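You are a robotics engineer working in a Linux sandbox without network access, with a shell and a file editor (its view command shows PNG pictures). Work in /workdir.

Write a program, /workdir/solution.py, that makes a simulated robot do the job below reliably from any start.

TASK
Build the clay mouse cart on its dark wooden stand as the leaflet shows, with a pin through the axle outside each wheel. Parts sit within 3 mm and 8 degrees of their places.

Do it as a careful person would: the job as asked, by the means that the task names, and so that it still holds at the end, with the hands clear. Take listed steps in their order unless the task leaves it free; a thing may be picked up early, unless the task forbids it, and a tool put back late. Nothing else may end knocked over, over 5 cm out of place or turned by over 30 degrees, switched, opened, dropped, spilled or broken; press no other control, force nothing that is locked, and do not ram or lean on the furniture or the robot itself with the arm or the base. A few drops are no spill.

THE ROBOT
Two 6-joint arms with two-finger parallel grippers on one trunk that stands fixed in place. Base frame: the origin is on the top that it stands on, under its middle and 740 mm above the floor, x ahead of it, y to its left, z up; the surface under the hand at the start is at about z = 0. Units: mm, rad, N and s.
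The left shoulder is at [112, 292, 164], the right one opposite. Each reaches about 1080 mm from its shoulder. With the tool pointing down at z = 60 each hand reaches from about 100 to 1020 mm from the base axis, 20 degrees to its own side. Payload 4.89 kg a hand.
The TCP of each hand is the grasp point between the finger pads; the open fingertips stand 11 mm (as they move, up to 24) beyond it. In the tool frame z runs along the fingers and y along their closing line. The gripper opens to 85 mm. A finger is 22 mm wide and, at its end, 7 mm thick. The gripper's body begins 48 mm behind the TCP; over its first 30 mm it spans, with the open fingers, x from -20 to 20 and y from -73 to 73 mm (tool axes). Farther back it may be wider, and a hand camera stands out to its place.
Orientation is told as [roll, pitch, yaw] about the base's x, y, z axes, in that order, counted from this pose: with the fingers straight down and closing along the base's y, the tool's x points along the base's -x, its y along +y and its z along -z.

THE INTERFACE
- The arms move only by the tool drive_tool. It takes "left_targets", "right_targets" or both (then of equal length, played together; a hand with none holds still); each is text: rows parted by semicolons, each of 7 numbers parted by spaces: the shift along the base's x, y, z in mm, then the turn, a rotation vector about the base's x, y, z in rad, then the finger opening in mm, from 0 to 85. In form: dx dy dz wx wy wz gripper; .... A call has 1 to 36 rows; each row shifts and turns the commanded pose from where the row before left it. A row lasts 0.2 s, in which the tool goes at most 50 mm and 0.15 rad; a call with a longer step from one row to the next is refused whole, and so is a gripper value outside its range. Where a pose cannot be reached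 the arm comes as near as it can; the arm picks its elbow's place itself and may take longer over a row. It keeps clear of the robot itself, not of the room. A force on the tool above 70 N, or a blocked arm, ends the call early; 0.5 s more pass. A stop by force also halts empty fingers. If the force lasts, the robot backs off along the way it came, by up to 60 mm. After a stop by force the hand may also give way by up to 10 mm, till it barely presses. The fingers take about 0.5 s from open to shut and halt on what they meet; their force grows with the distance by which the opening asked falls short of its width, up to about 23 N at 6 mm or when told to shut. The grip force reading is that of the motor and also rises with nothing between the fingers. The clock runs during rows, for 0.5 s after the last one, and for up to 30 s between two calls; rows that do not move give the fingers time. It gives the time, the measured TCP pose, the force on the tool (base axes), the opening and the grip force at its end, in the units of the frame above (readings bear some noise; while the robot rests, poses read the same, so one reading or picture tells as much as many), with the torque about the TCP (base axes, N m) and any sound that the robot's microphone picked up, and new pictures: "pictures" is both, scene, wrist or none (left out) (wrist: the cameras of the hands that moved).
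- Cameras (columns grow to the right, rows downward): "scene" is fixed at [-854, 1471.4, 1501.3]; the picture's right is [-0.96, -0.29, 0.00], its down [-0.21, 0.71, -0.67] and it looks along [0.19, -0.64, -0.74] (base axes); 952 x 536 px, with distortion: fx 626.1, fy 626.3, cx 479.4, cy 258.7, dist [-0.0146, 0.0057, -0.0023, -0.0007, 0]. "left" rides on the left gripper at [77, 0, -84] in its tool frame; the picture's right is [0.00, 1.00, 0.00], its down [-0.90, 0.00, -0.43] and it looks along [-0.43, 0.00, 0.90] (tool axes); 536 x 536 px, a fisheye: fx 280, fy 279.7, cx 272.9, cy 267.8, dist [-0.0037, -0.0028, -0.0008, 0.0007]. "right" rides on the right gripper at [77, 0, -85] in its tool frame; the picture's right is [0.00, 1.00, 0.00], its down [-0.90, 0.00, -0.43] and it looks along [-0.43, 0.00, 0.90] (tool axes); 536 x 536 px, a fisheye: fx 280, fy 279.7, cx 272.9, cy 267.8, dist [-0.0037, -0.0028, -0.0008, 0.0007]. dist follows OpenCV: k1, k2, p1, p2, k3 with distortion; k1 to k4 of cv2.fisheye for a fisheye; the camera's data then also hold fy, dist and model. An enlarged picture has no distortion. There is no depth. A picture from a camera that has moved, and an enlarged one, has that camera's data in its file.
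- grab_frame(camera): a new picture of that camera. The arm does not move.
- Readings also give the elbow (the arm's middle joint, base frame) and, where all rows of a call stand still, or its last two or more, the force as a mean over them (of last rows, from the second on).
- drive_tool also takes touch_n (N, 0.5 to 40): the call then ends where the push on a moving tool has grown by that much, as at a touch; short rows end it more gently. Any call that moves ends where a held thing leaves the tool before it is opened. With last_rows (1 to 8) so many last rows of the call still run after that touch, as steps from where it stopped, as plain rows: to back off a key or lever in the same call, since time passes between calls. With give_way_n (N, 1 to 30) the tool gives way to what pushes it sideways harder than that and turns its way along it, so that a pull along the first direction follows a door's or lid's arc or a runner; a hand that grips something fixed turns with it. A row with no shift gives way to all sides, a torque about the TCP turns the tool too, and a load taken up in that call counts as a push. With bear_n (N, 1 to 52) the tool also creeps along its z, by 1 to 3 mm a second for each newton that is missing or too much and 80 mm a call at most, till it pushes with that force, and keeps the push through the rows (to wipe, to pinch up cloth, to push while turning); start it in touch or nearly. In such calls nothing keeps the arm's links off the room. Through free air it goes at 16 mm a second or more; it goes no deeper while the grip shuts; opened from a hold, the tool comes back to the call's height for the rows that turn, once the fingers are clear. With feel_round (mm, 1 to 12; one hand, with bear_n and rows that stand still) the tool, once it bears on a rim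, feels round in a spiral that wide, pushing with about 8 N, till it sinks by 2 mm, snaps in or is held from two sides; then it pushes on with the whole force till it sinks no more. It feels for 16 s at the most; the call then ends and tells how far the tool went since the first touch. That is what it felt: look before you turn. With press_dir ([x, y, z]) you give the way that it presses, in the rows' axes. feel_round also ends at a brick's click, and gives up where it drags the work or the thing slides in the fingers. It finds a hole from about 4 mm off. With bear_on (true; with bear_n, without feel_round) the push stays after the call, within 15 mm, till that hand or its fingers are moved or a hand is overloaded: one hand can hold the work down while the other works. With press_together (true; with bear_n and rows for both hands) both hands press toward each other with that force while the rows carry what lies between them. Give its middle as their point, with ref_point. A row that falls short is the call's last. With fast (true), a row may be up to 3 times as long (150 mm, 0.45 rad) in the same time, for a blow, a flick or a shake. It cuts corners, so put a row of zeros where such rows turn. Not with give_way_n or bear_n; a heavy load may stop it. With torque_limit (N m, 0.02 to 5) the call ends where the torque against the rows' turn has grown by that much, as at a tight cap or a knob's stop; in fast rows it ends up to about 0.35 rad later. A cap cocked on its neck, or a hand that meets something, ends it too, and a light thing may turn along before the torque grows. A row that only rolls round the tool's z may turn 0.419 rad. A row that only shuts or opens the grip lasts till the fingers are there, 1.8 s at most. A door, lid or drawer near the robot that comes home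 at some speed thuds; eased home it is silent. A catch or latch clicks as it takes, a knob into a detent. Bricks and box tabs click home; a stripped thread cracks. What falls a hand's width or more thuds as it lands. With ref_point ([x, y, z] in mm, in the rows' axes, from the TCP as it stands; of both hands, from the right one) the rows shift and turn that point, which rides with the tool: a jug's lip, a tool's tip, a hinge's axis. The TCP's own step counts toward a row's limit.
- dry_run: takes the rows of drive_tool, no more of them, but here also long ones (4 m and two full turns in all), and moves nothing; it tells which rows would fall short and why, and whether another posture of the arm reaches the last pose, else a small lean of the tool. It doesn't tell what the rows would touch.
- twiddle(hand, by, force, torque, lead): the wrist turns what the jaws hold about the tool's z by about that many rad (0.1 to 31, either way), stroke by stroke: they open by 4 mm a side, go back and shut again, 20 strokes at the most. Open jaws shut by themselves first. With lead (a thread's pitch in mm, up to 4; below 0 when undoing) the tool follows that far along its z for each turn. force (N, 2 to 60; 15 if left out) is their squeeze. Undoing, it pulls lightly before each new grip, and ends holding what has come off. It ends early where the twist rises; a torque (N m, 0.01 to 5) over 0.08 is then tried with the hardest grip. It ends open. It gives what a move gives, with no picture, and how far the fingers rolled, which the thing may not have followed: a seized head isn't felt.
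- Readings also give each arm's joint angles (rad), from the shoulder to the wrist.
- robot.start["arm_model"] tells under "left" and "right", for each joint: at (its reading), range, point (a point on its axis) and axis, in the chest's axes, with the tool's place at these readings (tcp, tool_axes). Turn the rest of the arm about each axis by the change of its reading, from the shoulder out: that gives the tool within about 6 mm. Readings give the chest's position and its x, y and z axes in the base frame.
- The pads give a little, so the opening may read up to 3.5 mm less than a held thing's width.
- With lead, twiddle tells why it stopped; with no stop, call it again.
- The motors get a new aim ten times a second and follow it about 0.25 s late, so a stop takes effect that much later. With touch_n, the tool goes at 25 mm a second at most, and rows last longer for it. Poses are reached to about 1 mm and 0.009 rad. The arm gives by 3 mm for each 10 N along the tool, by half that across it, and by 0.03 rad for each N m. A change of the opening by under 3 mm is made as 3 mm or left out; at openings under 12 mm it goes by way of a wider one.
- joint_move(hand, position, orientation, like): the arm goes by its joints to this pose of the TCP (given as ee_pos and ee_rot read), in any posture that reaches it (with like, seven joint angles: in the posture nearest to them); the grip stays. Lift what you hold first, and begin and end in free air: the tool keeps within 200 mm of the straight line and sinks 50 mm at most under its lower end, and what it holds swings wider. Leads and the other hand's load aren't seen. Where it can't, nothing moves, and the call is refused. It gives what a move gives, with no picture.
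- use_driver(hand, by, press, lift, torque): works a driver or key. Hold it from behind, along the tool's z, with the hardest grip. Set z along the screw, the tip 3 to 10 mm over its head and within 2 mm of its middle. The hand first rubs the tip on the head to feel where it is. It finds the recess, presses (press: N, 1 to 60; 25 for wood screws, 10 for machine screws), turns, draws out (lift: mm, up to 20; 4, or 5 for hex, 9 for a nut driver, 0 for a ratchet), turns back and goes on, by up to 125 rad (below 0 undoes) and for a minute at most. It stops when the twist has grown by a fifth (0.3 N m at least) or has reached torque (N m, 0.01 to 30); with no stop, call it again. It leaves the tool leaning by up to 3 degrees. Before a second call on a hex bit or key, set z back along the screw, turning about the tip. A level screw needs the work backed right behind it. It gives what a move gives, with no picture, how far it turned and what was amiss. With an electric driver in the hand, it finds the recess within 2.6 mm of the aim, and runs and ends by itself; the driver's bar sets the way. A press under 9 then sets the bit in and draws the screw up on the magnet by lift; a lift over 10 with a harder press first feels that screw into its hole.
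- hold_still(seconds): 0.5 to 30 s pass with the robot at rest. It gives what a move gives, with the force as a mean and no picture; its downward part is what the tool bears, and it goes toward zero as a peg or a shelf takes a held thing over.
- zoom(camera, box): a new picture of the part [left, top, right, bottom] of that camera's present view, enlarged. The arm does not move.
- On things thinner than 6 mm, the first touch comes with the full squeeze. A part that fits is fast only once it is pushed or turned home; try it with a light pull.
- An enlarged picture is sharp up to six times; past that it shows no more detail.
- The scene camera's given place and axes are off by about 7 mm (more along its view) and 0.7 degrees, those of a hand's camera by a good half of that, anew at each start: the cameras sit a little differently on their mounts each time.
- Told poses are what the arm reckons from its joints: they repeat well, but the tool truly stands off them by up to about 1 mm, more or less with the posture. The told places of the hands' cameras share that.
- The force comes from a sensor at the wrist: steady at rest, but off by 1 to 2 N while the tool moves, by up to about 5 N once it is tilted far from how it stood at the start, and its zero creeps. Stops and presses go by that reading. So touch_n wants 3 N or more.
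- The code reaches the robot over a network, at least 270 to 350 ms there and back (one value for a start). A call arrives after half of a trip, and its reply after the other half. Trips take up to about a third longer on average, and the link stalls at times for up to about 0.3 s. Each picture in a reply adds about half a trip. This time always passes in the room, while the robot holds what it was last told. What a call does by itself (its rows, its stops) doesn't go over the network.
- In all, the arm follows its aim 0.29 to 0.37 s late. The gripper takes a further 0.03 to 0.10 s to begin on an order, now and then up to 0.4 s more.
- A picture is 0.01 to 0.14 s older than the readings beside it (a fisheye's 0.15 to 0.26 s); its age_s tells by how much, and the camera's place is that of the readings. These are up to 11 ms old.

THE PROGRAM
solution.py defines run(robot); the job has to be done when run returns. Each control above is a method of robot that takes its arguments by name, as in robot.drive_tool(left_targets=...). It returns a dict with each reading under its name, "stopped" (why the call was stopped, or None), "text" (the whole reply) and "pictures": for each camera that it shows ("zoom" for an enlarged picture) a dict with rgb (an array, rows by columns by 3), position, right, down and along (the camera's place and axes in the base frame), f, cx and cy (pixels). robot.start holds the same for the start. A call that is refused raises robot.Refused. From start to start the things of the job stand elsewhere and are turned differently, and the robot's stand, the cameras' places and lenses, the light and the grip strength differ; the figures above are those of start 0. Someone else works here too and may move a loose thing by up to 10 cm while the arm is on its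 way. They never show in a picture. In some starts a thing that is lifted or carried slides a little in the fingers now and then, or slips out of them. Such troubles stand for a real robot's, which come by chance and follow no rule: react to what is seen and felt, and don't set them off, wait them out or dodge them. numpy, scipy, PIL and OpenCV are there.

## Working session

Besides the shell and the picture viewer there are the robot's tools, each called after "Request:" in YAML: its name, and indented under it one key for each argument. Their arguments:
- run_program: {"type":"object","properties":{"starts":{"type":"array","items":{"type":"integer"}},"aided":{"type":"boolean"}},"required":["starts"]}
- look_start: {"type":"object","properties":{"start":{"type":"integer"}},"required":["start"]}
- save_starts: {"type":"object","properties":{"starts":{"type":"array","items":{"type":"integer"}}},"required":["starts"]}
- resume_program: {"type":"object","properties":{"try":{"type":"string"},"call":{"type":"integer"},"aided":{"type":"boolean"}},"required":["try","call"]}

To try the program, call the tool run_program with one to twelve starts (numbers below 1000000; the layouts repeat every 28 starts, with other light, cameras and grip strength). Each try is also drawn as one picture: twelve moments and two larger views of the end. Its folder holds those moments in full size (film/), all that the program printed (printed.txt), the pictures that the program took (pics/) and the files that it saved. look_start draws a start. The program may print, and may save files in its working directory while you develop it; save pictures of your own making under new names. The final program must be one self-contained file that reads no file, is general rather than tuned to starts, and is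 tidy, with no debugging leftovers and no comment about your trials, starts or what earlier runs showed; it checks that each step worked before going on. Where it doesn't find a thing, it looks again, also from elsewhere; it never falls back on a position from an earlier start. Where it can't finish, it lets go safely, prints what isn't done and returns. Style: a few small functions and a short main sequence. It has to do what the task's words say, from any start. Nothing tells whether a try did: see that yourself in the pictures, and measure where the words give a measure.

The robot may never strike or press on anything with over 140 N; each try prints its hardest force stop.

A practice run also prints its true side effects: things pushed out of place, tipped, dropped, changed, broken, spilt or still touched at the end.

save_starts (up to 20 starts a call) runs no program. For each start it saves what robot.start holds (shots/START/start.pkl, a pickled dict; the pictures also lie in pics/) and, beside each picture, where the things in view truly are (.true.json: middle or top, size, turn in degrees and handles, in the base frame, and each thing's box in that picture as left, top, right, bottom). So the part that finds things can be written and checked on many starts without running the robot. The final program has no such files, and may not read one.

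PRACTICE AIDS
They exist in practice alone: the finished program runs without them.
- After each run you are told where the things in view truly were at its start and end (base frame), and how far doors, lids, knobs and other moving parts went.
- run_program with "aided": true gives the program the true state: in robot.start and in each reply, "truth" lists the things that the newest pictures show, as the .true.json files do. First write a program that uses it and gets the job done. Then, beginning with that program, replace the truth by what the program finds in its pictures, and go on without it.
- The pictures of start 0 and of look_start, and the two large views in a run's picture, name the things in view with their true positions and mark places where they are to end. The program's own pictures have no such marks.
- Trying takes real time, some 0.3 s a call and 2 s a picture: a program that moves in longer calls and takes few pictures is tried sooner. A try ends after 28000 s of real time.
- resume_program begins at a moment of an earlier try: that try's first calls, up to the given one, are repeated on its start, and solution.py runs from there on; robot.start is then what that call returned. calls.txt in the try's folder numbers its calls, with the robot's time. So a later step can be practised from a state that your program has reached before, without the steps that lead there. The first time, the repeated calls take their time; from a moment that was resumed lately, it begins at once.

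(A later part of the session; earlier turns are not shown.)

View /workdir/runs/002_start1/pics/000_scene.png

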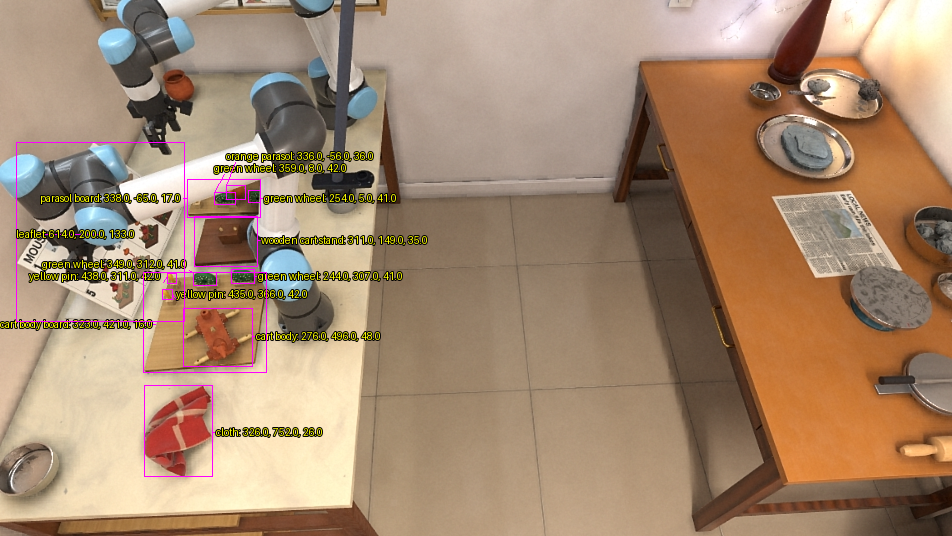

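View /workdir/runs/002_start1/pics/000_right.png

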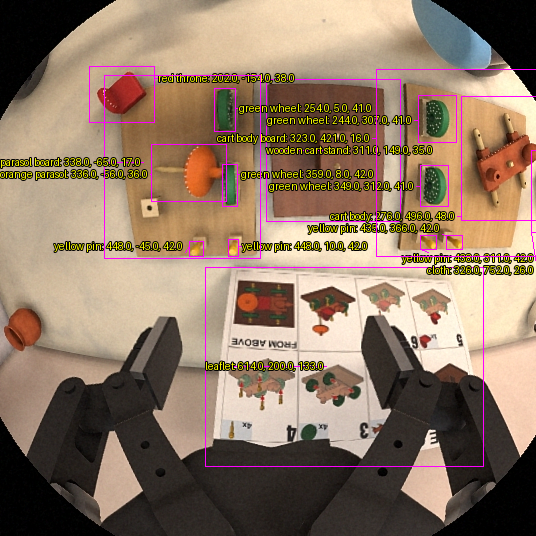

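```bash
cd /workdir; python3 -c "
import json,pickle
for s in range(14):
    d=pickle.load(open(f'shots/{s}/start.pkl','rb'))
    print('---',s,d['left_ee_pos'],d['right_ee_pos'],d['chest position'], d['arm_model']['left']['point'][0])
    seen={}
    for c in ['right','left','scene']:
        for t in json.load(open(f'shots/{s}/pics/000_{c}.true.json'))['things']:
            seen[(t['name'],tuple(t['centre']))]=t
    for k,t in sorted(seen.items()):
        print('  ',t['name'],t['centre'],t.get('size'),t.get('yaw'),t.get('tilt'),t.get('foot_top_z'), {a:b for a,b in t.items() if a not in ('name','centre','size','yaw','tilt','foot_top_z','box','corners','own_corners','top_z','lies_open')} or '')
"
python3 -c "
from PIL import Image
im=Image.new('RGB',(536*4,536*3))
for i in range(12):
    im.paste(Image.open(f'/workdir/shots/{i+2}/pics/000_right.png'),((i%4)*536,(i//4)*536))
im.save('/workdir/pics/m_right.png')
im=Image.new('RGB',(536*4,536*3))
for i in range(12):
    im.paste(Image.open(f'/workdir/shots/{i+2}/pics/000_left.png'),((i%4)*536,(i//4)*536))
im.save('/workdir/pics/m_left.png')
"
```

```text
--- 0 [573.8, 486.2, 322.2] [474.5, 15.9, 282.3] [-0.1, 0.0, 164.1] [60.0, 420.0, 0.0]
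   cart body [472.0, 445.0, 45.0] [154.0, 176.0, 71.0] -107.0 7 [-2.0, 92.0] 
   cart body board [358.0, 370.0, 16.0] [290.0, 280.0, 32.0] -95.0 0 [0.0, 32.0] 
   cloth [376.0, 702.0, 26.0] None None None None 
   green wheel [264.0, 269.0, 41.0] [58.0, 58.0, 14.0] 175.0 90 [11.0, 72.0] 
   green wheel [304.0, -45.0, 41.0] [58.0, 58.0, 14.0] -180.0 90 [11.0, 72.0] 
   green wheel [369.0, 259.0, 41.0] [58.0, 58.0, 14.0] 175.0 90 [11.0, 72.0] 
   green wheel [409.0, -45.0, 41.0] [58.0, 58.0, 14.0] -180.0 90 [11.0, 72.0] 
   leaflet [660.0, 117.0, 133.0] [420.0, 193.0, 265.0] -92.0 0 [0.0, 265.0] 
   orange parasol [460.0, -343.0, 46.0] [72.0, 72.0, 124.0] -89.0 135 [-29.0, 121.0] 
   parasol board [388.0, -115.0, 17.0] [210.0, 280.0, 34.0] -90.0 0 [0.0, 34.0] 
   red throne [293.0, -101.0, 38.0] [50.0, 50.0, 52.0] 144.0 0 [12.0, 64.0] 
   wooden cart stand [346.0, 103.0, 35.0] [170.0, 200.0, 69.0] -85.0 0 [0.0, 70.0] 
   yellow pin [456.0, 245.0, 42.0] [13.0, 13.0, 56.0] -95.0 0 [14.0, 70.0] 
   yellow pin [462.0, 300.0, 42.0] [13.0, 13.0, 56.0] -95.0 0 [14.0, 70.0] 
   yellow pin [498.0, -95.0, 42.0] [13.0, 13.0, 56.0] -90.0 0 [14.0, 70.0] 
   yellow pin [498.0, -40.0, 42.0] [13.0, 13.0, 56.0] -90.0 0 [14.0, 70.0] 
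--- 1 [435.6, 456.7, 325.6] [383.0, 64.2, 338.2] [-0.2, -0.0, 164.0] [60.0, 420.0, 0.0]
   cart body [276.0, 496.0, 48.0] [154.0, 176.0, 71.0] -148.0 0 [12.0, 83.0] 
   cart body board [323.0, 421.0, 16.0] [290.0, 280.0, 32.0] -87.0 0 [0.0, 32.0] 
   cloth [326.0, 752.0, 26.0] None None None None 
   green wheel [244.0, 307.0, 41.0] [58.0, 58.0, 14.0] -177.0 90 [11.0, 72.0] 
   green wheel [254.0, 5.0, 41.0] [58.0, 58.0, 14.0] -180.0 90 [11.0, 72.0] 
   green wheel [349.0, 312.0, 41.0] [58.0, 58.0, 14.0] -177.0 90 [11.0, 72.0] 
   green wheel [359.0, 8.0, 42.0] [58.0, 58.0, 14.0] -98.0 81 [12.0, 72.0] 
   leaflet [614.0, 200.0, 133.0] [420.0, 193.0, 265.0] -95.0 0 [0.0, 265.0] 
   orange parasol [336.0, -56.0, 36.0] [72.0, 72.0, 124.0] -19.0 70 [-32.0, 104.0] 
   parasol board [338.0, -65.0, 17.0] [210.0, 280.0, 34.0] -90.0 0 [0.0, 34.0] 
   red throne [202.0, -154.0, 38.0] [50.0, 50.0, 52.0] -149.0 0 [12.0, 64.0] 
   wooden cart stand [311.0, 149.0, 35.0] [170.0, 200.0, 69.0] -88.0 0 [0.0, 70.0] 
   yellow pin [435.0, 366.0, 42.0] [13.0, 13.0, 56.0] -87.0 0 [14.0, 70.0] 
   yellow pin [438.0, 311.0, 42.0] [13.0, 13.0, 56.0] -87.0 0 [14.0, 70.0] 
   yellow pin [448.0, -45.0, 42.0] [13.0, 13.0, 56.0] -90.0 0 [14.0, 70.0] 
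   yellow pin [448.0, 10.0, 42.0] [13.0, 13.0, 56.0] -90.0 0 [14.0, 70.0] 
--- 2 [445.9, 489.8, 257.6] [385.9, 44.0, 344.2] [-0.0, 0.1, 164.0] [60.0, 420.0, 0.0]
   cart body [322.0, 453.0, 48.0] [154.0, 176.0, 71.0] -20.0 0 [12.0, 83.0] 
   cart body board [345.0, 418.0, 16.0] [290.0, 280.0, 32.0] -92.0 0 [0.0, 32.0] 
   cloth [326.0, 752.0, 26.0] None None None None 
   green wheel [234.0, 11.0, 41.0] [58.0, 58.0, 14.0] 177.0 90 [11.0, 72.0] 
   green wheel [258.0, 310.0, 41.0] [58.0, 58.0, 14.0] 178.0 90 [11.0, 72.0] 
   green wheel [338.0, 6.0, 41.0] [58.0, 58.0, 14.0] 177.0 90 [11.0, 72.0] 
   green wheel [363.0, 307.0, 41.0] [58.0, 58.0, 14.0] 178.0 90 [11.0, 72.0] 
   leaflet [605.0, 164.0, 133.0] [420.0, 193.0, 265.0] -90.0 0 [0.0, 265.0] 
   orange parasol [526.0, -112.0, 46.0] [72.0, 72.0, 124.0] -7.0 135 [-31.0, 124.0] 
   parasol board [314.0, -63.0, 17.0] [210.0, 280.0, 34.0] -93.0 0 [0.0, 34.0] 
   red throne [218.0, -55.0, 38.0] [50.0, 50.0, 52.0] 117.0 0 [12.0, 64.0] 
   wooden cart stand [340.0, 158.0, 35.0] [170.0, 200.0, 69.0] -92.0 0 [0.0, 70.0] 
   yellow pin [425.0, -49.0, 42.0] [13.0, 13.0, 56.0] -93.0 0 [14.0, 70.0] 
   yellow pin [427.0, 6.0, 42.0] [13.0, 13.0, 56.0] -93.0 0 [14.0, 70.0] 
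   yellow pin [452.0, 300.0, 42.0] [13.0, 13.0, 56.0] -92.0 0 [14.0, 70.0] 
   yellow pin [453.0, 355.0, 42.0] [13.0, 13.0, 56.0] -92.0 0 [14.0, 70.0] 
--- 3 [479.7, 454.4, 305.0] [473.0, -37.7, 349.2] [-0.1, 0.1, 164.0] [60.0, 420.0, 0.0]
   cart body [355.0, 442.0, 48.0] [154.0, 176.0, 71.0] -172.0 0 [12.0, 83.0] 
   cart body board [375.0, 368.0, 16.0] [290.0, 280.0, 32.0] -90.0 0 [0.0, 32.0] 
   cloth [376.0, 702.0, 26.0] None None None None 
   green wheel [291.0, 258.0, 41.0] [58.0, 58.0, 14.0] -180.0 90 [11.0, 72.0] 
   green wheel [307.0, -42.0, 41.0] [58.0, 58.0, 14.0] 176.0 90 [11.0, 72.0] 
   green wheel [396.0, 258.0, 41.0] [58.0, 58.0, 14.0] -180.0 90 [11.0, 72.0] 
   green wheel [412.0, -49.0, 41.0] [58.0, 58.0, 14.0] 176.0 90 [11.0, 72.0] 
   leaflet [662.0, 150.0, 133.0] [420.0, 193.0, 265.0] -87.0 0 [0.0, 265.0] 
   orange parasol [305.0, -301.0, 46.0] [72.0, 72.0, 124.0] 179.0 135 [-24.0, 116.0] 
   parasol board [386.0, -117.0, 17.0] [210.0, 280.0, 34.0] -94.0 0 [0.0, 34.0] 
   red throne [515.0, -182.0, 38.0] [50.0, 50.0, 52.0] -37.0 0 [12.0, 64.0] 
   wooden cart stand [368.0, 108.0, 35.0] [170.0, 200.0, 69.0] -84.0 0 [0.0, 70.0] 
   yellow pin [485.0, 253.0, 42.0] [13.0, 13.0, 56.0] -90.0 0 [14.0, 70.0] 
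   yellow pin [485.0, 308.0, 42.0] [13.0, 13.0, 56.0] -90.0 0 [14.0, 70.0] 
   yellow pin [497.0, -104.0, 42.0] [13.0, 13.0, 56.0] -94.0 0 [14.0, 70.0] 
   yellow pin [500.0, -49.0, 42.0] [13.0, 13.0, 56.0] -94.0 0 [14.0, 70.0] 
--- 4 [466.8, 601.1, 308.3] [470.0, 67.2, 281.0] [-0.0, -0.1, 164.2] [60.0, 420.0, 0.0]
   cart body [441.0, 500.0, 48.0] [154.0, 176.0, 71.0] -108.0 0 [12.0, 83.0] 
   cart body board [336.0, 422.0, 16.0] [290.0, 280.0, 32.0] -94.0 0 [0.0, 32.0] 
   cloth [326.0, 752.0, 26.0] None None None None 
   green wheel [244.0, 318.0, 41.0] [58.0, 58.0, 14.0] 176.0 90 [11.0, 72.0] 
   green wheel [254.0, 5.0, 41.0] [58.0, 58.0, 14.0] -180.0 90 [11.0, 72.0] 
   green wheel [349.0, 311.0, 41.0] [58.0, 58.0, 14.0] 176.0 90 [11.0, 72.0] 
   green wheel [359.0, 5.0, 41.0] [58.0, 58.0, 14.0] -180.0 90 [11.0, 72.0] 
   leaflet [621.0, 150.0, 133.0] [420.0, 193.0, 265.0] -94.0 0 [0.0, 265.0] 
   orange parasol [516.0, -98.0, 46.0] [72.0, 72.0, 124.0] -26.0 135 [-34.0, 126.0] 
   parasol board [338.0, -65.0, 17.0] [210.0, 280.0, 34.0] -90.0 0 [0.0, 34.0] 
   red throne [217.0, -93.0, 38.0] [50.0, 50.0, 52.0] 32.0 0 [12.0, 64.0] 
   wooden cart stand [295.0, 160.0, 35.0] [170.0, 200.0, 69.0] -90.0 0 [0.0, 70.0] 
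   yellow pin [437.0, 300.0, 42.0] [13.0, 13.0, 56.0] -94.0 0 [14.0, 70.0] 
   yellow pin [441.0, 354.0, 42.0] [13.0, 13.0, 56.0] -94.0 0 [14.0, 70.0] 
   yellow pin [448.0, -45.0, 42.0] [13.0, 13.0, 56.0] -90.0 0 [14.0, 70.0] 
   yellow pin [448.0, 10.0, 42.0] [13.0, 13.0, 56.0] -90.0 0 [14.0, 70.0] 
--- 5 [541.0, 532.7, 355.3] [473.2, 39.4, 260.9] [-0.0, 0.0, 163.9] [60.0, 420.0, 0.0]
   cart body [321.0, 493.0, 48.0] [154.0, 176.0, 71.0] 93.0 0 [12.0, 83.0] 
   cart body board [321.0, 412.0, 16.0] [290.0, 280.0, 32.0] -92.0 0 [0.0, 32.0] 
   green wheel [234.0, 305.0, 41.0] [58.0, 58.0, 14.0] 178.0 90 [11.0, 72.0] 
   green wheel [254.0, 5.0, 41.0] [58.0, 58.0, 14.0] -180.0 90 [11.0, 72.0] 
   green wheel [339.0, 302.0, 41.0] [58.0, 58.0, 14.0] 178.0 90 [11.0, 72.0] 
   green wheel [359.0, 5.0, 41.0] [58.0, 58.0, 14.0] -180.0 90 [11.0, 72.0] 
   leaflet [609.0, 142.0, 133.0] [420.0, 193.0, 265.0] -90.0 0 [0.0, 265.0] 
   orange parasol [490.0, -78.0, 55.0] [72.0, 72.0, 124.0] -2.0 150 [-18.0, 128.0] 
   parasol board [338.0, -65.0, 17.0] [210.0, 280.0, 34.0] -90.0 0 [0.0, 34.0] 
   red throne [298.0, -119.0, 38.0] [50.0, 50.0, 52.0] 163.0 0 [12.0, 64.0] 
   wooden cart stand [368.0, 157.0, 35.0] [170.0, 200.0, 69.0] -87.0 0 [0.0, 70.0] 
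   yellow pin [427.0, 294.0, 42.0] [13.0, 13.0, 56.0] -92.0 0 [14.0, 70.0] 
   yellow pin [429.0, 349.0, 42.0] [13.0, 13.0, 56.0] -92.0 0 [14.0, 70.0] 
   yellow pin [448.0, -45.0, 42.0] [13.0, 13.0, 56.0] -90.0 0 [14.0, 70.0] 
   yellow pin [448.0, 10.0, 42.0] [13.0, 13.0, 56.0] -90.0 0 [14.0, 70.0] 
--- 6 [439.8, 440.5, 338.5] [386.1, 41.8, 354.1] [0.1, 0.0, 164.0] [60.0, 420.0, 0.0]
   cart body [297.0, 503.0, 48.0] [154.0, 176.0, 71.0] -77.0 0 [12.0, 83.0] 
   cart body board [303.0, 418.0, 16.0] [290.0, 280.0, 32.0] -89.0 0 [0.0, 32.0] 
   green wheel [221.0, 306.0, 41.0] [58.0, 58.0, 14.0] -179.0 90 [11.0, 72.0] 
   green wheel [256.0, 12.0, 41.0] [58.0, 58.0, 14.0] 174.0 90 [11.0, 72.0] 
   green wheel [326.0, 308.0, 41.0] [58.0, 58.0, 14.0] -179.0 90 [11.0, 72.0] 
   green wheel [361.0, 2.0, 41.0] [58.0, 58.0, 14.0] 174.0 90 [11.0, 72.0] 
   leaflet [602.0, 225.0, 133.0] [420.0, 193.0, 265.0] -89.0 0 [0.0, 265.0] 
   orange parasol [403.0, -282.0, 46.0] [72.0, 72.0, 124.0] -23.0 135 [-27.0, 119.0] 
   parasol board [333.0, -66.0, 17.0] [210.0, 280.0, 34.0] -96.0 0 [0.0, 34.0] 
   red throne [214.0, -48.0, 38.0] [50.0, 50.0, 52.0] 92.0 0 [12.0, 64.0] 
   wooden cart stand [343.0, 154.0, 35.0] [170.0, 200.0, 69.0] -89.0 0 [0.0, 70.0] 
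   yellow pin [414.0, 359.0, 42.0] [13.0, 13.0, 56.0] -89.0 0 [14.0, 70.0] 
   yellow pin [415.0, 304.0, 42.0] [13.0, 13.0, 56.0] -89.0 0 [14.0, 70.0] 
   yellow pin [444.0, -56.0, 42.0] [13.0, 13.0, 56.0] -96.0 0 [14.0, 70.0] 
   yellow pin [450.0, -2.0, 42.0] [13.0, 13.0, 56.0] -96.0 0 [14.0, 70.0] 
--- 7 [521.3, 549.7, 273.4] [386.0, 41.8, 307.3] [-0.1, -0.1, 163.9] [60.0, 420.0, 0.0]
   cart body [280.0, 526.0, 48.0] [154.0, 176.0, 71.0] -89.0 0 [12.0, 83.0] 
   cart body board [338.0, 425.0, 16.0] [290.0, 280.0, 32.0] -90.0 0 [0.0, 32.0] 
   cloth [326.0, 752.0, 26.0] None None None None 
   green wheel [254.0, 5.0, 41.0] [58.0, 58.0, 14.0] -180.0 90 [11.0, 72.0] 
   green wheel [254.0, 315.0, 41.0] [58.0, 58.0, 14.0] -180.0 90 [11.0, 72.0] 
   green wheel [359.0, 5.0, 41.0] [58.0, 58.0, 14.0] -180.0 90 [11.0, 72.0] 
   green wheel [359.0, 315.0, 41.0] [58.0, 58.0, 14.0] -180.0 90 [11.0, 72.0] 
   leaflet [615.0, 148.0, 133.0] [420.0, 193.0, 265.0] -86.0 0 [0.0, 265.0] 
   orange parasol [338.0, -250.0, 46.0] [72.0, 72.0, 124.0] -8.0 135 [-27.0, 119.0] 
   parasol board [338.0, -65.0, 17.0] [210.0, 280.0, 34.0] -90.0 0 [0.0, 34.0] 
   red throne [189.0, -105.0, 37.0] [50.0, 50.0, 52.0] 125.0 20 [0.0, 73.0] 
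   wooden cart stand [321.0, 155.0, 35.0] [170.0, 200.0, 69.0] -91.0 0 [0.0, 70.0] 
   yellow pin [448.0, -45.0, 42.0] [13.0, 13.0, 56.0] -90.0 0 [14.0, 70.0] 
   yellow pin [448.0, 10.0, 42.0] [13.0, 13.0, 56.0] -90.0 0 [14.0, 70.0] 
   yellow pin [448.0, 310.0, 42.0] [13.0, 13.0, 56.0] -90.0 0 [14.0, 70.0] 
   yellow pin [448.0, 365.0, 42.0] [13.0, 13.0, 56.0] -90.0 0 [14.0, 70.0] 
--- 8 [379.3, 509.7, 246.9] [467.3, 85.4, 326.8] [-0.0, 0.1, 164.0] [60.0, 420.0, 0.0]
   cart body [242.0, 480.0, 48.0] [154.0, 176.0, 71.0] -89.0 0 [12.0, 83.0] 
   cart body board [315.0, 430.0, 16.0] [290.0, 280.0, 32.0] -89.0 0 [0.0, 32.0] 
   cloth [326.0, 752.0, 26.0] None None None None 
   green wheel [233.0, 319.0, 41.0] [58.0, 58.0, 14.0] -179.0 90 [11.0, 72.0] 
   green wheel [254.0, 5.0, 41.0] [58.0, 58.0, 14.0] -180.0 90 [11.0, 72.0] 
   green wheel [338.0, 320.0, 41.0] [58.0, 58.0, 14.0] -179.0 90 [11.0, 72.0] 
   green wheel [359.0, 5.0, 41.0] [58.0, 58.0, 14.0] -180.0 90 [11.0, 72.0] 
   leaflet [617.0, 169.0, 133.0] [420.0, 193.0, 265.0] -87.0 0 [0.0, 265.0] 
   orange parasol [446.0, -199.0, 46.0] [72.0, 72.0, 124.0] -30.0 135 [-29.0, 121.0] 
   parasol board [338.0, -65.0, 17.0] [210.0, 280.0, 34.0] -90.0 0 [0.0, 34.0] 
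   red throne [448.0, -107.0, 38.0] [50.0, 50.0, 52.0] 3.0 0 [12.0, 64.0] 
   wooden cart stand [331.0, 182.0, 35.0] [170.0, 200.0, 69.0] -90.0 0 [0.0, 70.0] 
   yellow pin [426.0, 316.0, 42.0] [13.0, 13.0, 56.0] -89.0 0 [14.0, 70.0] 
   yellow pin [426.0, 371.0, 42.0] [13.0, 13.0, 56.0] -89.0 0 [14.0, 70.0] 
   yellow pin [448.0, -45.0, 42.0] [13.0, 13.0, 56.0] -90.0 0 [14.0, 70.0] 
   yellow pin [448.0, 10.0, 42.0] [13.0, 13.0, 56.0] -90.0 0 [14.0, 70.0] 
--- 9 [413.5, 540.6, 355.4] [560.6, -3.0, 318.3] [-0.0, 0.1, 164.1] [60.0, 420.0, 0.0]
   cart body [297.0, 437.0, 48.0] [154.0, 176.0, 71.0] -5.0 0 [12.0, 83.0] 
   cart body board [338.0, 425.0, 16.0] [290.0, 280.0, 32.0] -90.0 0 [0.0, 32.0] 
   cloth [326.0, 752.0, 26.0] None None None None 
   green wheel [254.0, 315.0, 41.0] [58.0, 58.0, 14.0] -180.0 90 [11.0, 72.0] 
   green wheel [255.0, 4.0, 41.0] [58.0, 58.0, 14.0] 180.0 90 [11.0, 72.0] 
   green wheel [359.0, 315.0, 41.0] [58.0, 58.0, 14.0] -180.0 90 [11.0, 72.0] 
   green wheel [360.0, 4.0, 41.0] [58.0, 58.0, 14.0] 180.0 90 [11.0, 72.0] 
   leaflet [599.0, 119.0, 133.0] [420.0, 193.0, 265.0] -91.0 0 [0.0, 265.0] 
   orange parasol [455.0, -79.0, 28.0] [72.0, 72.0, 124.0] -92.0 78 [-34.0, 90.0] 
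   parasol board [338.0, -66.0, 17.0] [210.0, 280.0, 34.0] -90.0 0 [0.0, 34.0] 
   red throne [295.0, -125.0, 38.0] [50.0, 50.0, 52.0] -110.0 0 [12.0, 64.0] 
   wooden cart stand [317.0, 159.0, 35.0] [170.0, 200.0, 69.0] -81.0 0 [0.0, 70.0] 
   yellow pin [448.0, -47.0, 42.0] [13.0, 13.0, 56.0] -90.0 0 [14.0, 70.0] 
   yellow pin [448.0, 8.0, 42.0] [13.0, 13.0, 56.0] -90.0 0 [14.0, 70.0] 
   yellow pin [448.0, 310.0, 42.0] [13.0, 13.0, 56.0] -90.0 0 [14.0, 70.0] 
   yellow pin [448.0, 365.0, 42.0] [13.0, 13.0, 56.0] -90.0 0 [14.0, 70.0] 
--- 10 [385.5, 550.7, 303.7] [386.0, 46.1, 319.7] [-0.2, -0.0, 164.0] [60.0, 420.0, 0.0]
   cart body [254.0, 515.0, 48.0] [154.0, 176.0, 71.0] -95.0 0 [12.0, 83.0] 
   cart body board [328.0, 432.0, 16.0] [290.0, 280.0, 32.0] -88.0 0 [0.0, 32.0] 
   cloth [326.0, 752.0, 26.0] None None None None 
   green wheel [249.0, 319.0, 41.0] [58.0, 58.0, 14.0] -178.0 90 [11.0, 72.0] 
   green wheel [254.0, 5.0, 41.0] [58.0, 58.0, 14.0] -180.0 90 [11.0, 72.0] 
   green wheel [354.0, 323.0, 41.0] [58.0, 58.0, 14.0] -178.0 90 [11.0, 72.0] 
   green wheel [359.0, 5.0, 41.0] [58.0, 58.0, 14.0] -180.0 90 [11.0, 72.0] 
   leaflet [621.0, 229.0, 133.0] [420.0, 193.0, 265.0] -88.0 0 [0.0, 265.0] 
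   orange parasol [637.0, -159.0, 46.0] [72.0, 72.0, 124.0] 19.0 135 [-29.0, 121.0] 
   parasol board [338.0, -65.0, 17.0] [210.0, 280.0, 34.0] -90.0 0 [0.0, 34.0] 
   red throne [206.0, -171.0, 38.0] [50.0, 50.0, 52.0] -19.0 0 [12.0, 64.0] 
   wooden cart stand [358.0, 165.0, 35.0] [170.0, 200.0, 69.0] 94.0 0 [0.0, 70.0] 
   yellow pin [441.0, 377.0, 42.0] [13.0, 13.0, 56.0] -88.0 0 [14.0, 70.0] 
   yellow pin [443.0, 322.0, 42.0] [13.0, 13.0, 56.0] -88.0 0 [14.0, 70.0] 
   yellow pin [448.0, -45.0, 42.0] [13.0, 13.0, 56.0] -90.0 0 [14.0, 70.0] 
   yellow pin [448.0, 10.0, 42.0] [13.0, 13.0, 56.0] -90.0 0 [14.0, 70.0] 
--- 11 [535.8, 553.4, 311.1] [474.8, -4.7, 255.9] [-0.1, -0.2, 164.0] [60.0, 420.0, 0.0]
   cart body [401.0, 444.0, 48.0] [154.0, 176.0, 71.0] 76.0 0 [12.0, 83.0] 
   cart body board [388.0, 375.0, 16.0] [290.0, 280.0, 32.0] -90.0 0 [0.0, 32.0] 
   cloth [376.0, 702.0, 26.0] None None None None 
   green wheel [304.0, -45.0, 41.0] [58.0, 58.0, 14.0] -180.0 90 [11.0, 72.0] 
   green wheel [304.0, 265.0, 41.0] [58.0, 58.0, 14.0] -180.0 90 [11.0, 72.0] 
   green wheel [409.0, -45.0, 41.0] [58.0, 58.0, 14.0] -180.0 90 [11.0, 72.0] 
   green wheel [409.0, 265.0, 41.0] [58.0, 58.0, 14.0] -180.0 90 [11.0, 72.0] 
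   leaflet [662.0, 118.0, 133.0] [420.0, 193.0, 265.0] -94.0 0 [0.0, 265.0] 
   orange parasol [631.0, -336.0, 46.0] [72.0, 72.0, 124.0] -37.0 135 [-33.0, 125.0] 
   parasol board [388.0, -115.0, 17.0] [210.0, 280.0, 34.0] -90.0 0 [0.0, 34.0] 
   red throne [351.0, -103.0, 38.0] [50.0, 50.0, 52.0] 125.0 0 [12.0, 64.0] 
   wooden cart stand [345.0, 113.0, 35.0] [170.0, 200.0, 69.0] 82.0 0 [0.0, 70.0] 
   yellow pin [498.0, -95.0, 42.0] [13.0, 13.0, 56.0] -90.0 0 [14.0, 70.0] 
   yellow pin [498.0, -40.0, 42.0] [13.0, 13.0, 56.0] -90.0 0 [14.0, 70.0] 
   yellow pin [498.0, 260.0, 42.0] [13.0, 13.0, 56.0] -90.0 0 [14.0, 70.0] 
   yellow pin [498.0, 315.0, 42.0] [13.0, 13.0, 56.0] -90.0 0 [14.0, 70.0] 
--- 12 [572.6, 515.4, 315.9] [560.7, -10.0, 334.1] [-0.0, -0.1, 163.8] [60.0, 420.0, 0.0]
   cart body [297.0, 382.0, 48.0] [154.0, 176.0, 71.0] -126.0 0 [12.0, 83.0] 
   cart body board [391.0, 358.0, 16.0] [290.0, 280.0, 32.0] -91.0 0 [0.0, 32.0] 
   cloth [376.0, 702.0, 26.0] None None None None 
   green wheel [304.0, -45.0, 41.0] [58.0, 58.0, 14.0] -180.0 90 [11.0, 72.0] 
   green wheel [306.0, 250.0, 41.0] [58.0, 58.0, 14.0] 179.0 90 [11.0, 72.0] 
   green wheel [409.0, -45.0, 41.0] [58.0, 58.0, 14.0] -180.0 90 [11.0, 72.0] 
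   green wheel [411.0, 248.0, 41.0] [58.0, 58.0, 14.0] 179.0 90 [11.0, 72.0] 
   leaflet [670.0, 72.0, 133.0] [420.0, 193.0, 265.0] -92.0 0 [0.0, 265.0] 
   orange parasol [586.0, -406.0, 46.0] [72.0, 72.0, 124.0] -160.0 135 [-30.0, 122.0] 
   parasol board [388.0, -115.0, 17.0] [210.0, 280.0, 34.0] -90.0 0 [0.0, 34.0] 
   red throne [274.0, -115.0, 38.0] [50.0, 50.0, 52.0] 175.0 0 [12.0, 64.0] 
   wooden cart stand [374.0, 103.0, 35.0] [170.0, 200.0, 69.0] -92.0 0 [0.0, 70.0] 
   yellow pin [498.0, -95.0, 42.0] [13.0, 13.0, 56.0] -90.0 0 [14.0, 70.0] 
   yellow pin [498.0, -40.0, 42.0] [13.0, 13.0, 56.0] -90.0 0 [14.0, 70.0] 
   yellow pin [499.0, 241.0, 42.0] [13.0, 13.0, 56.0] -91.0 0 [14.0, 70.0] 
   yellow pin [500.0, 296.0, 42.0] [13.0, 13.0, 56.0] -91.0 0 [14.0, 70.0] 
--- 13 [393.0, 514.5, 328.6] [473.3, 41.0, 269.3] [0.0, 0.1, 164.0] [60.0, 420.0, 0.0]
   cart body [310.0, 505.0, 48.0] [154.0, 176.0, 71.0] 122.0 0 [12.0, 83.0] 
   cart body board [338.0, 429.0, 16.0] [290.0, 280.0, 32.0] -89.0 0 [0.0, 32.0] 
   cloth [326.0, 752.0, 26.0] None None None None 
   green wheel [254.0, 5.0, 41.0] [58.0, 58.0, 14.0] -180.0 90 [11.0, 72.0] 
   green wheel [255.0, 318.0, 41.0] [58.0, 58.0, 14.0] -179.0 90 [11.0, 72.0] 
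   green wheel [359.0, 5.0, 41.0] [58.0, 58.0, 14.0] -180.0 90 [11.0, 72.0] 
   green wheel [360.0, 319.0, 41.0] [58.0, 58.0, 14.0] -179.0 90 [11.0, 72.0] 
   leaflet [614.0, 137.0, 133.0] [420.0, 193.0, 265.0] -95.0 0 [0.0, 265.0] 
   orange parasol [505.0, -73.0, 45.0] [72.0, 72.0, 124.0] 136.0 118 [-26.0, 117.0] 
   parasol board [338.0, -65.0, 17.0] [210.0, 280.0, 34.0] -90.0 0 [0.0, 34.0] 
   red throne [203.0, -96.0, 38.0] [50.0, 50.0, 52.0] 165.0 0 [12.0, 64.0] 
   wooden cart stand [301.0, 167.0, 35.0] [170.0, 200.0, 69.0] -93.0 0 [0.0, 70.0] 
   yellow pin [448.0, -45.0, 42.0] [13.0, 13.0, 56.0] -90.0 0 [14.0, 70.0] 
   yellow pin [448.0, 10.0, 42.0] [13.0, 13.0, 56.0] -90.0 0 [14.0, 70.0] 
   yellow pin [449.0, 315.0, 42.0] [13.0, 13.0, 56.0] -89.0 0 [14.0, 70.0] 
   yellow pin [449.0, 370.0, 42.0] [13.0, 13.0, 56.0] -89.0 0 [14.0, 70.0] 
```

View /workdir/pics/m_right.png

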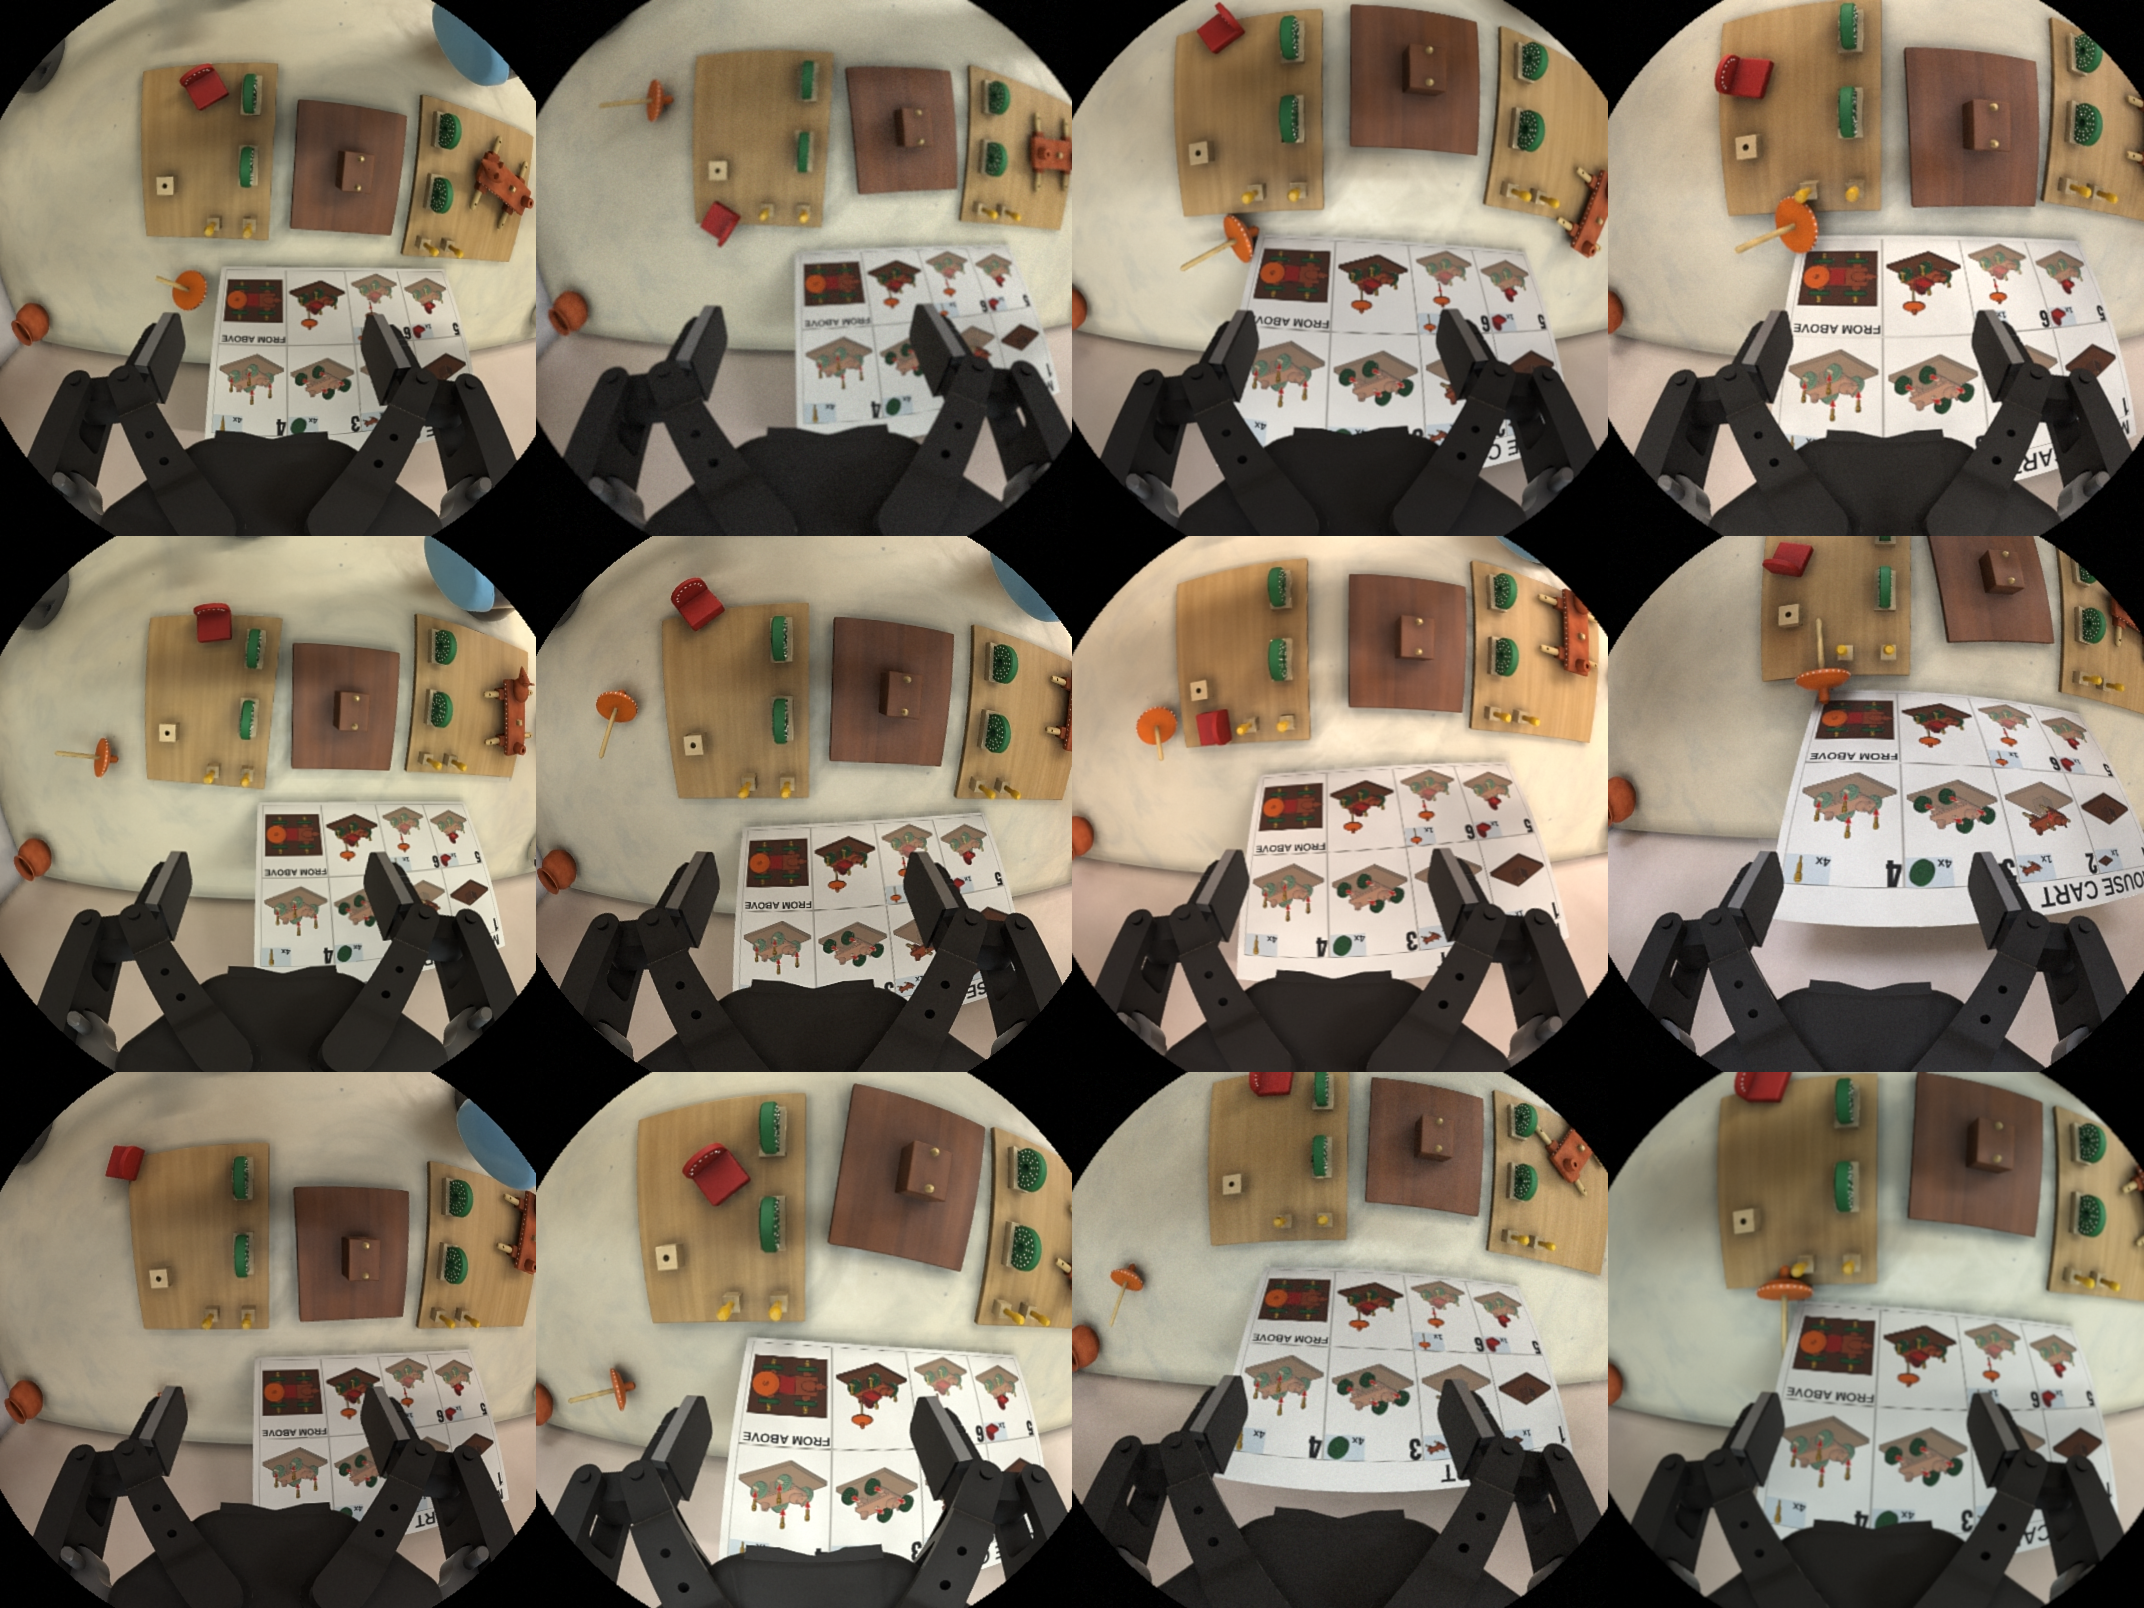

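Request:
save_starts:
  starts: [14,15,16,17,18,19,20,21,22,23,24,25,26,27,28,29,56]

```text
shots/14: start.pkl, pics/000_scene.true.json, pics/000_right.true.json, pics/000_left.true.json
shots/15: start.pkl, pics/000_scene.true.json, pics/000_right.true.json, pics/000_left.true.json
shots/16: start.pkl, pics/000_scene.true.json, pics/000_right.true.json, pics/000_left.true.json
shots/17: start.pkl, pics/000_scene.true.json, pics/000_right.true.json, pics/000_left.true.json
shots/18: start.pkl, pics/000_scene.true.json, pics/000_right.true.json, pics/000_left.true.json
shots/19: start.pkl, pics/000_scene.true.json, pics/000_right.true.json, pics/000_left.true.json
shots/20: start.pkl, pics/000_scene.true.json, pics/000_right.true.json, pics/000_left.true.json
shots/21: start.pkl, pics/000_scene.true.json, pics/000_right.true.json, pics/000_left.true.json
shots/22: start.pkl, pics/000_scene.true.json, pics/000_right.true.json, pics/000_left.true.json
shots/23: start.pkl, pics/000_scene.true.json, pics/000_right.true.json, pics/000_left.true.json
shots/24: start.pkl, pics/000_scene.true.json, pics/000_right.true.json, pics/000_left.true.json
shots/25: start.pkl, pics/000_scene.true.json, pics/000_right.true.json, pics/000_left.true.json
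shots/26: start.pkl, pics/000_scene.true.json, pics/000_right.true.json, pics/000_left.true.json
shots/27: start.pkl, pics/000_scene.true.json, pics/000_right.true.json, pics/000_left.true.json
shots/28: start.pkl, pics/000_scene.true.json, pics/000_right.true.json, pics/000_left.true.json
shots/29: start.pkl, pics/000_scene.true.json, pics/000_right.true.json, pics/000_left.true.json
shots/56: start.pkl, pics/000_scene.true.json, pics/000_right.true.json, pics/000_left.true.json
```

```bash
cd /workdir; cat > tr.py <<'E'
import json,pickle
def truth(s):
    seen={}
    for c in ['right','left','scene']:
        for t in json.load(open(f'/workdir/shots/{s}/pics/000_{c}.true.json'))['things']:
            seen[(t['name'],tuple(t['centre']))]=t
    return [t for k,t in sorted(seen.items())]
E
python3 -c "
from tr import *
for s in list(range(30))+[56]:
    T=truth(s)
    o=f'{s:2d} '
    for n in ['wooden cart stand','cart body','red throne','orange parasol','leaflet']:
        for t in T:
            if t['name']==n: o+=f\"| {n.split()[-1][:5]} {[int(v) for v in t['centre']]} {int(t['yaw'])} t{t['tilt']} \"
    for t in T:
        if t['name']=='green wheel' and t['tilt']!=90 or t['name']=='yellow pin' and t['tilt']!=0: o+=' !! '+t['name']+str(t['centre'])+str(t['tilt'])+' '+str(t['yaw'])
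    print(o, len(T))
"
python3 -c "
from PIL import Image
im=Image.new('RGB',(536*4,536*4))
for i in range(14):
    im.paste(Image.open(f'/workdir/shots/{i+14}/pics/000_right.png'),((i%4)*536,(i//4)*536))
im.save('/workdir/pics/m_right2.png')
"
```

```text
 0 | stand [346, 103, 35] -85 t0 | body [472, 445, 45] -107 t7 | thron [293, -101, 38] 144 t0 | paras [460, -343, 46] -89 t135 | leafl [660, 117, 133] -92 t0  16
 1 | stand [311, 149, 35] -88 t0 | body [276, 496, 48] -148 t0 | thron [202, -154, 38] -149 t0 | paras [336, -56, 36] -19 t70 | leafl [614, 200, 133] -95 t0  !! green wheel[359.0, 8.0, 42.0]81 -98.0 16
 2 | stand [340, 158, 35] -92 t0 | body [322, 453, 48] -20 t0 | thron [218, -55, 38] 117 t0 | paras [526, -112, 46] -7 t135 | leafl [605, 164, 133] -90 t0  16
 3 | stand [368, 108, 35] -84 t0 | body [355, 442, 48] -172 t0 | thron [515, -182, 38] -37 t0 | paras [305, -301, 46] 179 t135 | leafl [662, 150, 133] -87 t0  16
 4 | stand [295, 160, 35] -90 t0 | body [441, 500, 48] -108 t0 | thron [217, -93, 38] 32 t0 | paras [516, -98, 46] -26 t135 | leafl [621, 150, 133] -94 t0  16
 5 | stand [368, 157, 35] -87 t0 | body [321, 493, 48] 93 t0 | thron [298, -119, 38] 163 t0 | paras [490, -78, 55] -2 t150 | leafl [609, 142, 133] -90 t0  15
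 6 | stand [343, 154, 35] -89 t0 | body [297, 503, 48] -77 t0 | thron [214, -48, 38] 92 t0 | paras [403, -282, 46] -23 t135 | leafl [602, 225, 133] -89 t0  15
 7 | stand [321, 155, 35] -91 t0 | body [280, 526, 48] -89 t0 | thron [189, -105, 37] 125 t20 | paras [338, -250, 46] -8 t135 | leafl [615, 148, 133] -86 t0  16
 8 | stand [331, 182, 35] -90 t0 | body [242, 480, 48] -89 t0 | thron [448, -107, 38] 3 t0 | paras [446, -199, 46] -30 t135 | leafl [617, 169, 133] -87 t0  16
 9 | stand [317, 159, 35] -81 t0 | body [297, 437, 48] -5 t0 | thron [295, -125, 38] -110 t0 | paras [455, -79, 28] -92 t78 | leafl [599, 119, 133] -91 t0  16
10 | stand [358, 165, 35] 94 t0 | body [254, 515, 48] -95 t0 | thron [206, -171, 38] -19 t0 | paras [637, -159, 46] 19 t135 | leafl [621, 229, 133] -88 t0  16
11 | stand [345, 113, 35] 82 t0 | body [401, 444, 48] 76 t0 | thron [351, -103, 38] 125 t0 | paras [631, -336, 46] -37 t135 | leafl [662, 118, 133] -94 t0  16
12 | stand [374, 103, 35] -92 t0 | body [297, 382, 48] -126 t0 | thron [274, -115, 38] 175 t0 | paras [586, -406, 46] -160 t135 | leafl [670, 72, 133] -92 t0  16
13 | stand [301, 167, 35] -93 t0 | body [310, 505, 48] 122 t0 | thron [203, -96, 38] 165 t0 | paras [505, -73, 45] 136 t118 | leafl [614, 137, 133] -95 t0  16
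14 | stand [360, 152, 35] -84 t0 | body [297, 464, 48] -53 t0 | thron [287, -115, 38] -138 t0 | paras [618, -191, 46] -8 t135 | leafl [619, 152, 133] -88 t0  16
15 | stand [290, 152, 35] -84 t0 | body [391, 495, 48] 7 t0 | thron [161, -93, 38] 18 t0 | paras [427, -91, 29] -46 t77 | leafl [556, 147, 133] -92 t0  16
16 | stand [277, 143, 35] 92 t0 | body [296, 479, 48] -57 t0 | thron [187, -49, 35] 83 t25 | paras [273, -378, 46] 38 t135 | leafl [618, 141, 133] -86 t0  16
17 | stand [344, 147, 35] -93 t0 | body [323, 440, 48] -76 t0 | thron [278, -121, 38] -65 t0 | paras [387, -53, 58] 41 t134 | leafl [608, 186, 133] -92 t0  16
18 | stand [318, 167, 35] -83 t0 | body [338, 483, 48] -170 t0 | thron [313, -95, 38] 173 t0 | paras [353, -57, 56] 146 t115 | leafl [630, 212, 133] -89 t0  16
19 | stand [283, 152, 35] -92 t0 | body [403, 505, 48] -3 t0 | thron [239, -78, 38] 61 t0 | paras [400, -349, 46] 162 t135 | leafl [631, 181, 133] -89 t0  16
20 | stand [415, 115, 35] -97 t0 | body [284, 386, 48] 8 t0 | thron [278, -115, 38] -12 t0 | paras [601, -177, 46] -75 t135 | leafl [654, 183, 133] -93 t0  16
21 | stand [386, 119, 35] -94 t0 | body [349, 449, 48] 175 t0 | thron [343, -115, 38] 77 t0 | paras [384, -318, 46] -110 t135 | leafl [668, 106, 133] -92 t0  16
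22 | stand [370, 169, 35] -90 t0 | body [423, 494, 48] -65 t0 | thron [472, -156, 38] 81 t0 | paras [300, -37, 58] -15 t135 | leafl [607, 120, 133] -94 t0  16
23 | stand [429, 117, 35] -93 t0 | body [310, 418, 48] 150 t0 | thron [302, -98, 38] 106 t0 | paras [330, -155, 58] 121 t135 | leafl [657, 98, 133] -90 t0  16
24 | stand [312, 168, 35] -84 t0 | body [303, 467, 48] 47 t0 | thron [198, -139, 38] -82 t0 | paras [288, -153, 58] 158 t135 | leafl [615, 137, 133] -92 t0  16
25 | stand [337, 153, 35] -89 t0 | body [283, 484, 48] -119 t0 | thron [275, -102, 38] -123 t0 | paras [546, -276, 46] -69 t135 | leafl [630, 183, 133] -90 t0  16
26 | stand [333, 149, 35] -87 t0 | body [227, 462, 48] 25 t0 | thron [275, -109, 38] -124 t0 | paras [303, -52, 58] 30 t135 | leafl [619, 206, 133] -93 t0  16
27 | stand [344, 114, 35] -96 t0 | body [274, 399, 48] -107 t0 | thron [293, -109, 38] 168 t0 | paras [469, -159, 42] -35 t80 | leafl [663, 119, 133] -84 t0  16
28 | stand [346, 103, 35] -85 t0 | body [472, 445, 45] -107 t7 | thron [293, -101, 38] 144 t0 | paras [460, -343, 46] -89 t135 | leafl [660, 117, 133] -92 t0  16
29 | stand [311, 149, 35] -88 t0 | body [276, 496, 48] -148 t0 | thron [202, -154, 38] -149 t0 | paras [336, -56, 36] -19 t70 | leafl [614, 200, 133] -95 t0  !! green wheel[359.0, 8.0, 42.0]81 -98.0 16
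56 | stand [346, 103, 35] -85 t0 | body [472, 445, 45] -107 t7 | thron [293, -101, 38] 144 t0 | paras [460, -343, 46] -89 t135 | leafl [660, 117, 133] -92 t0  16
```

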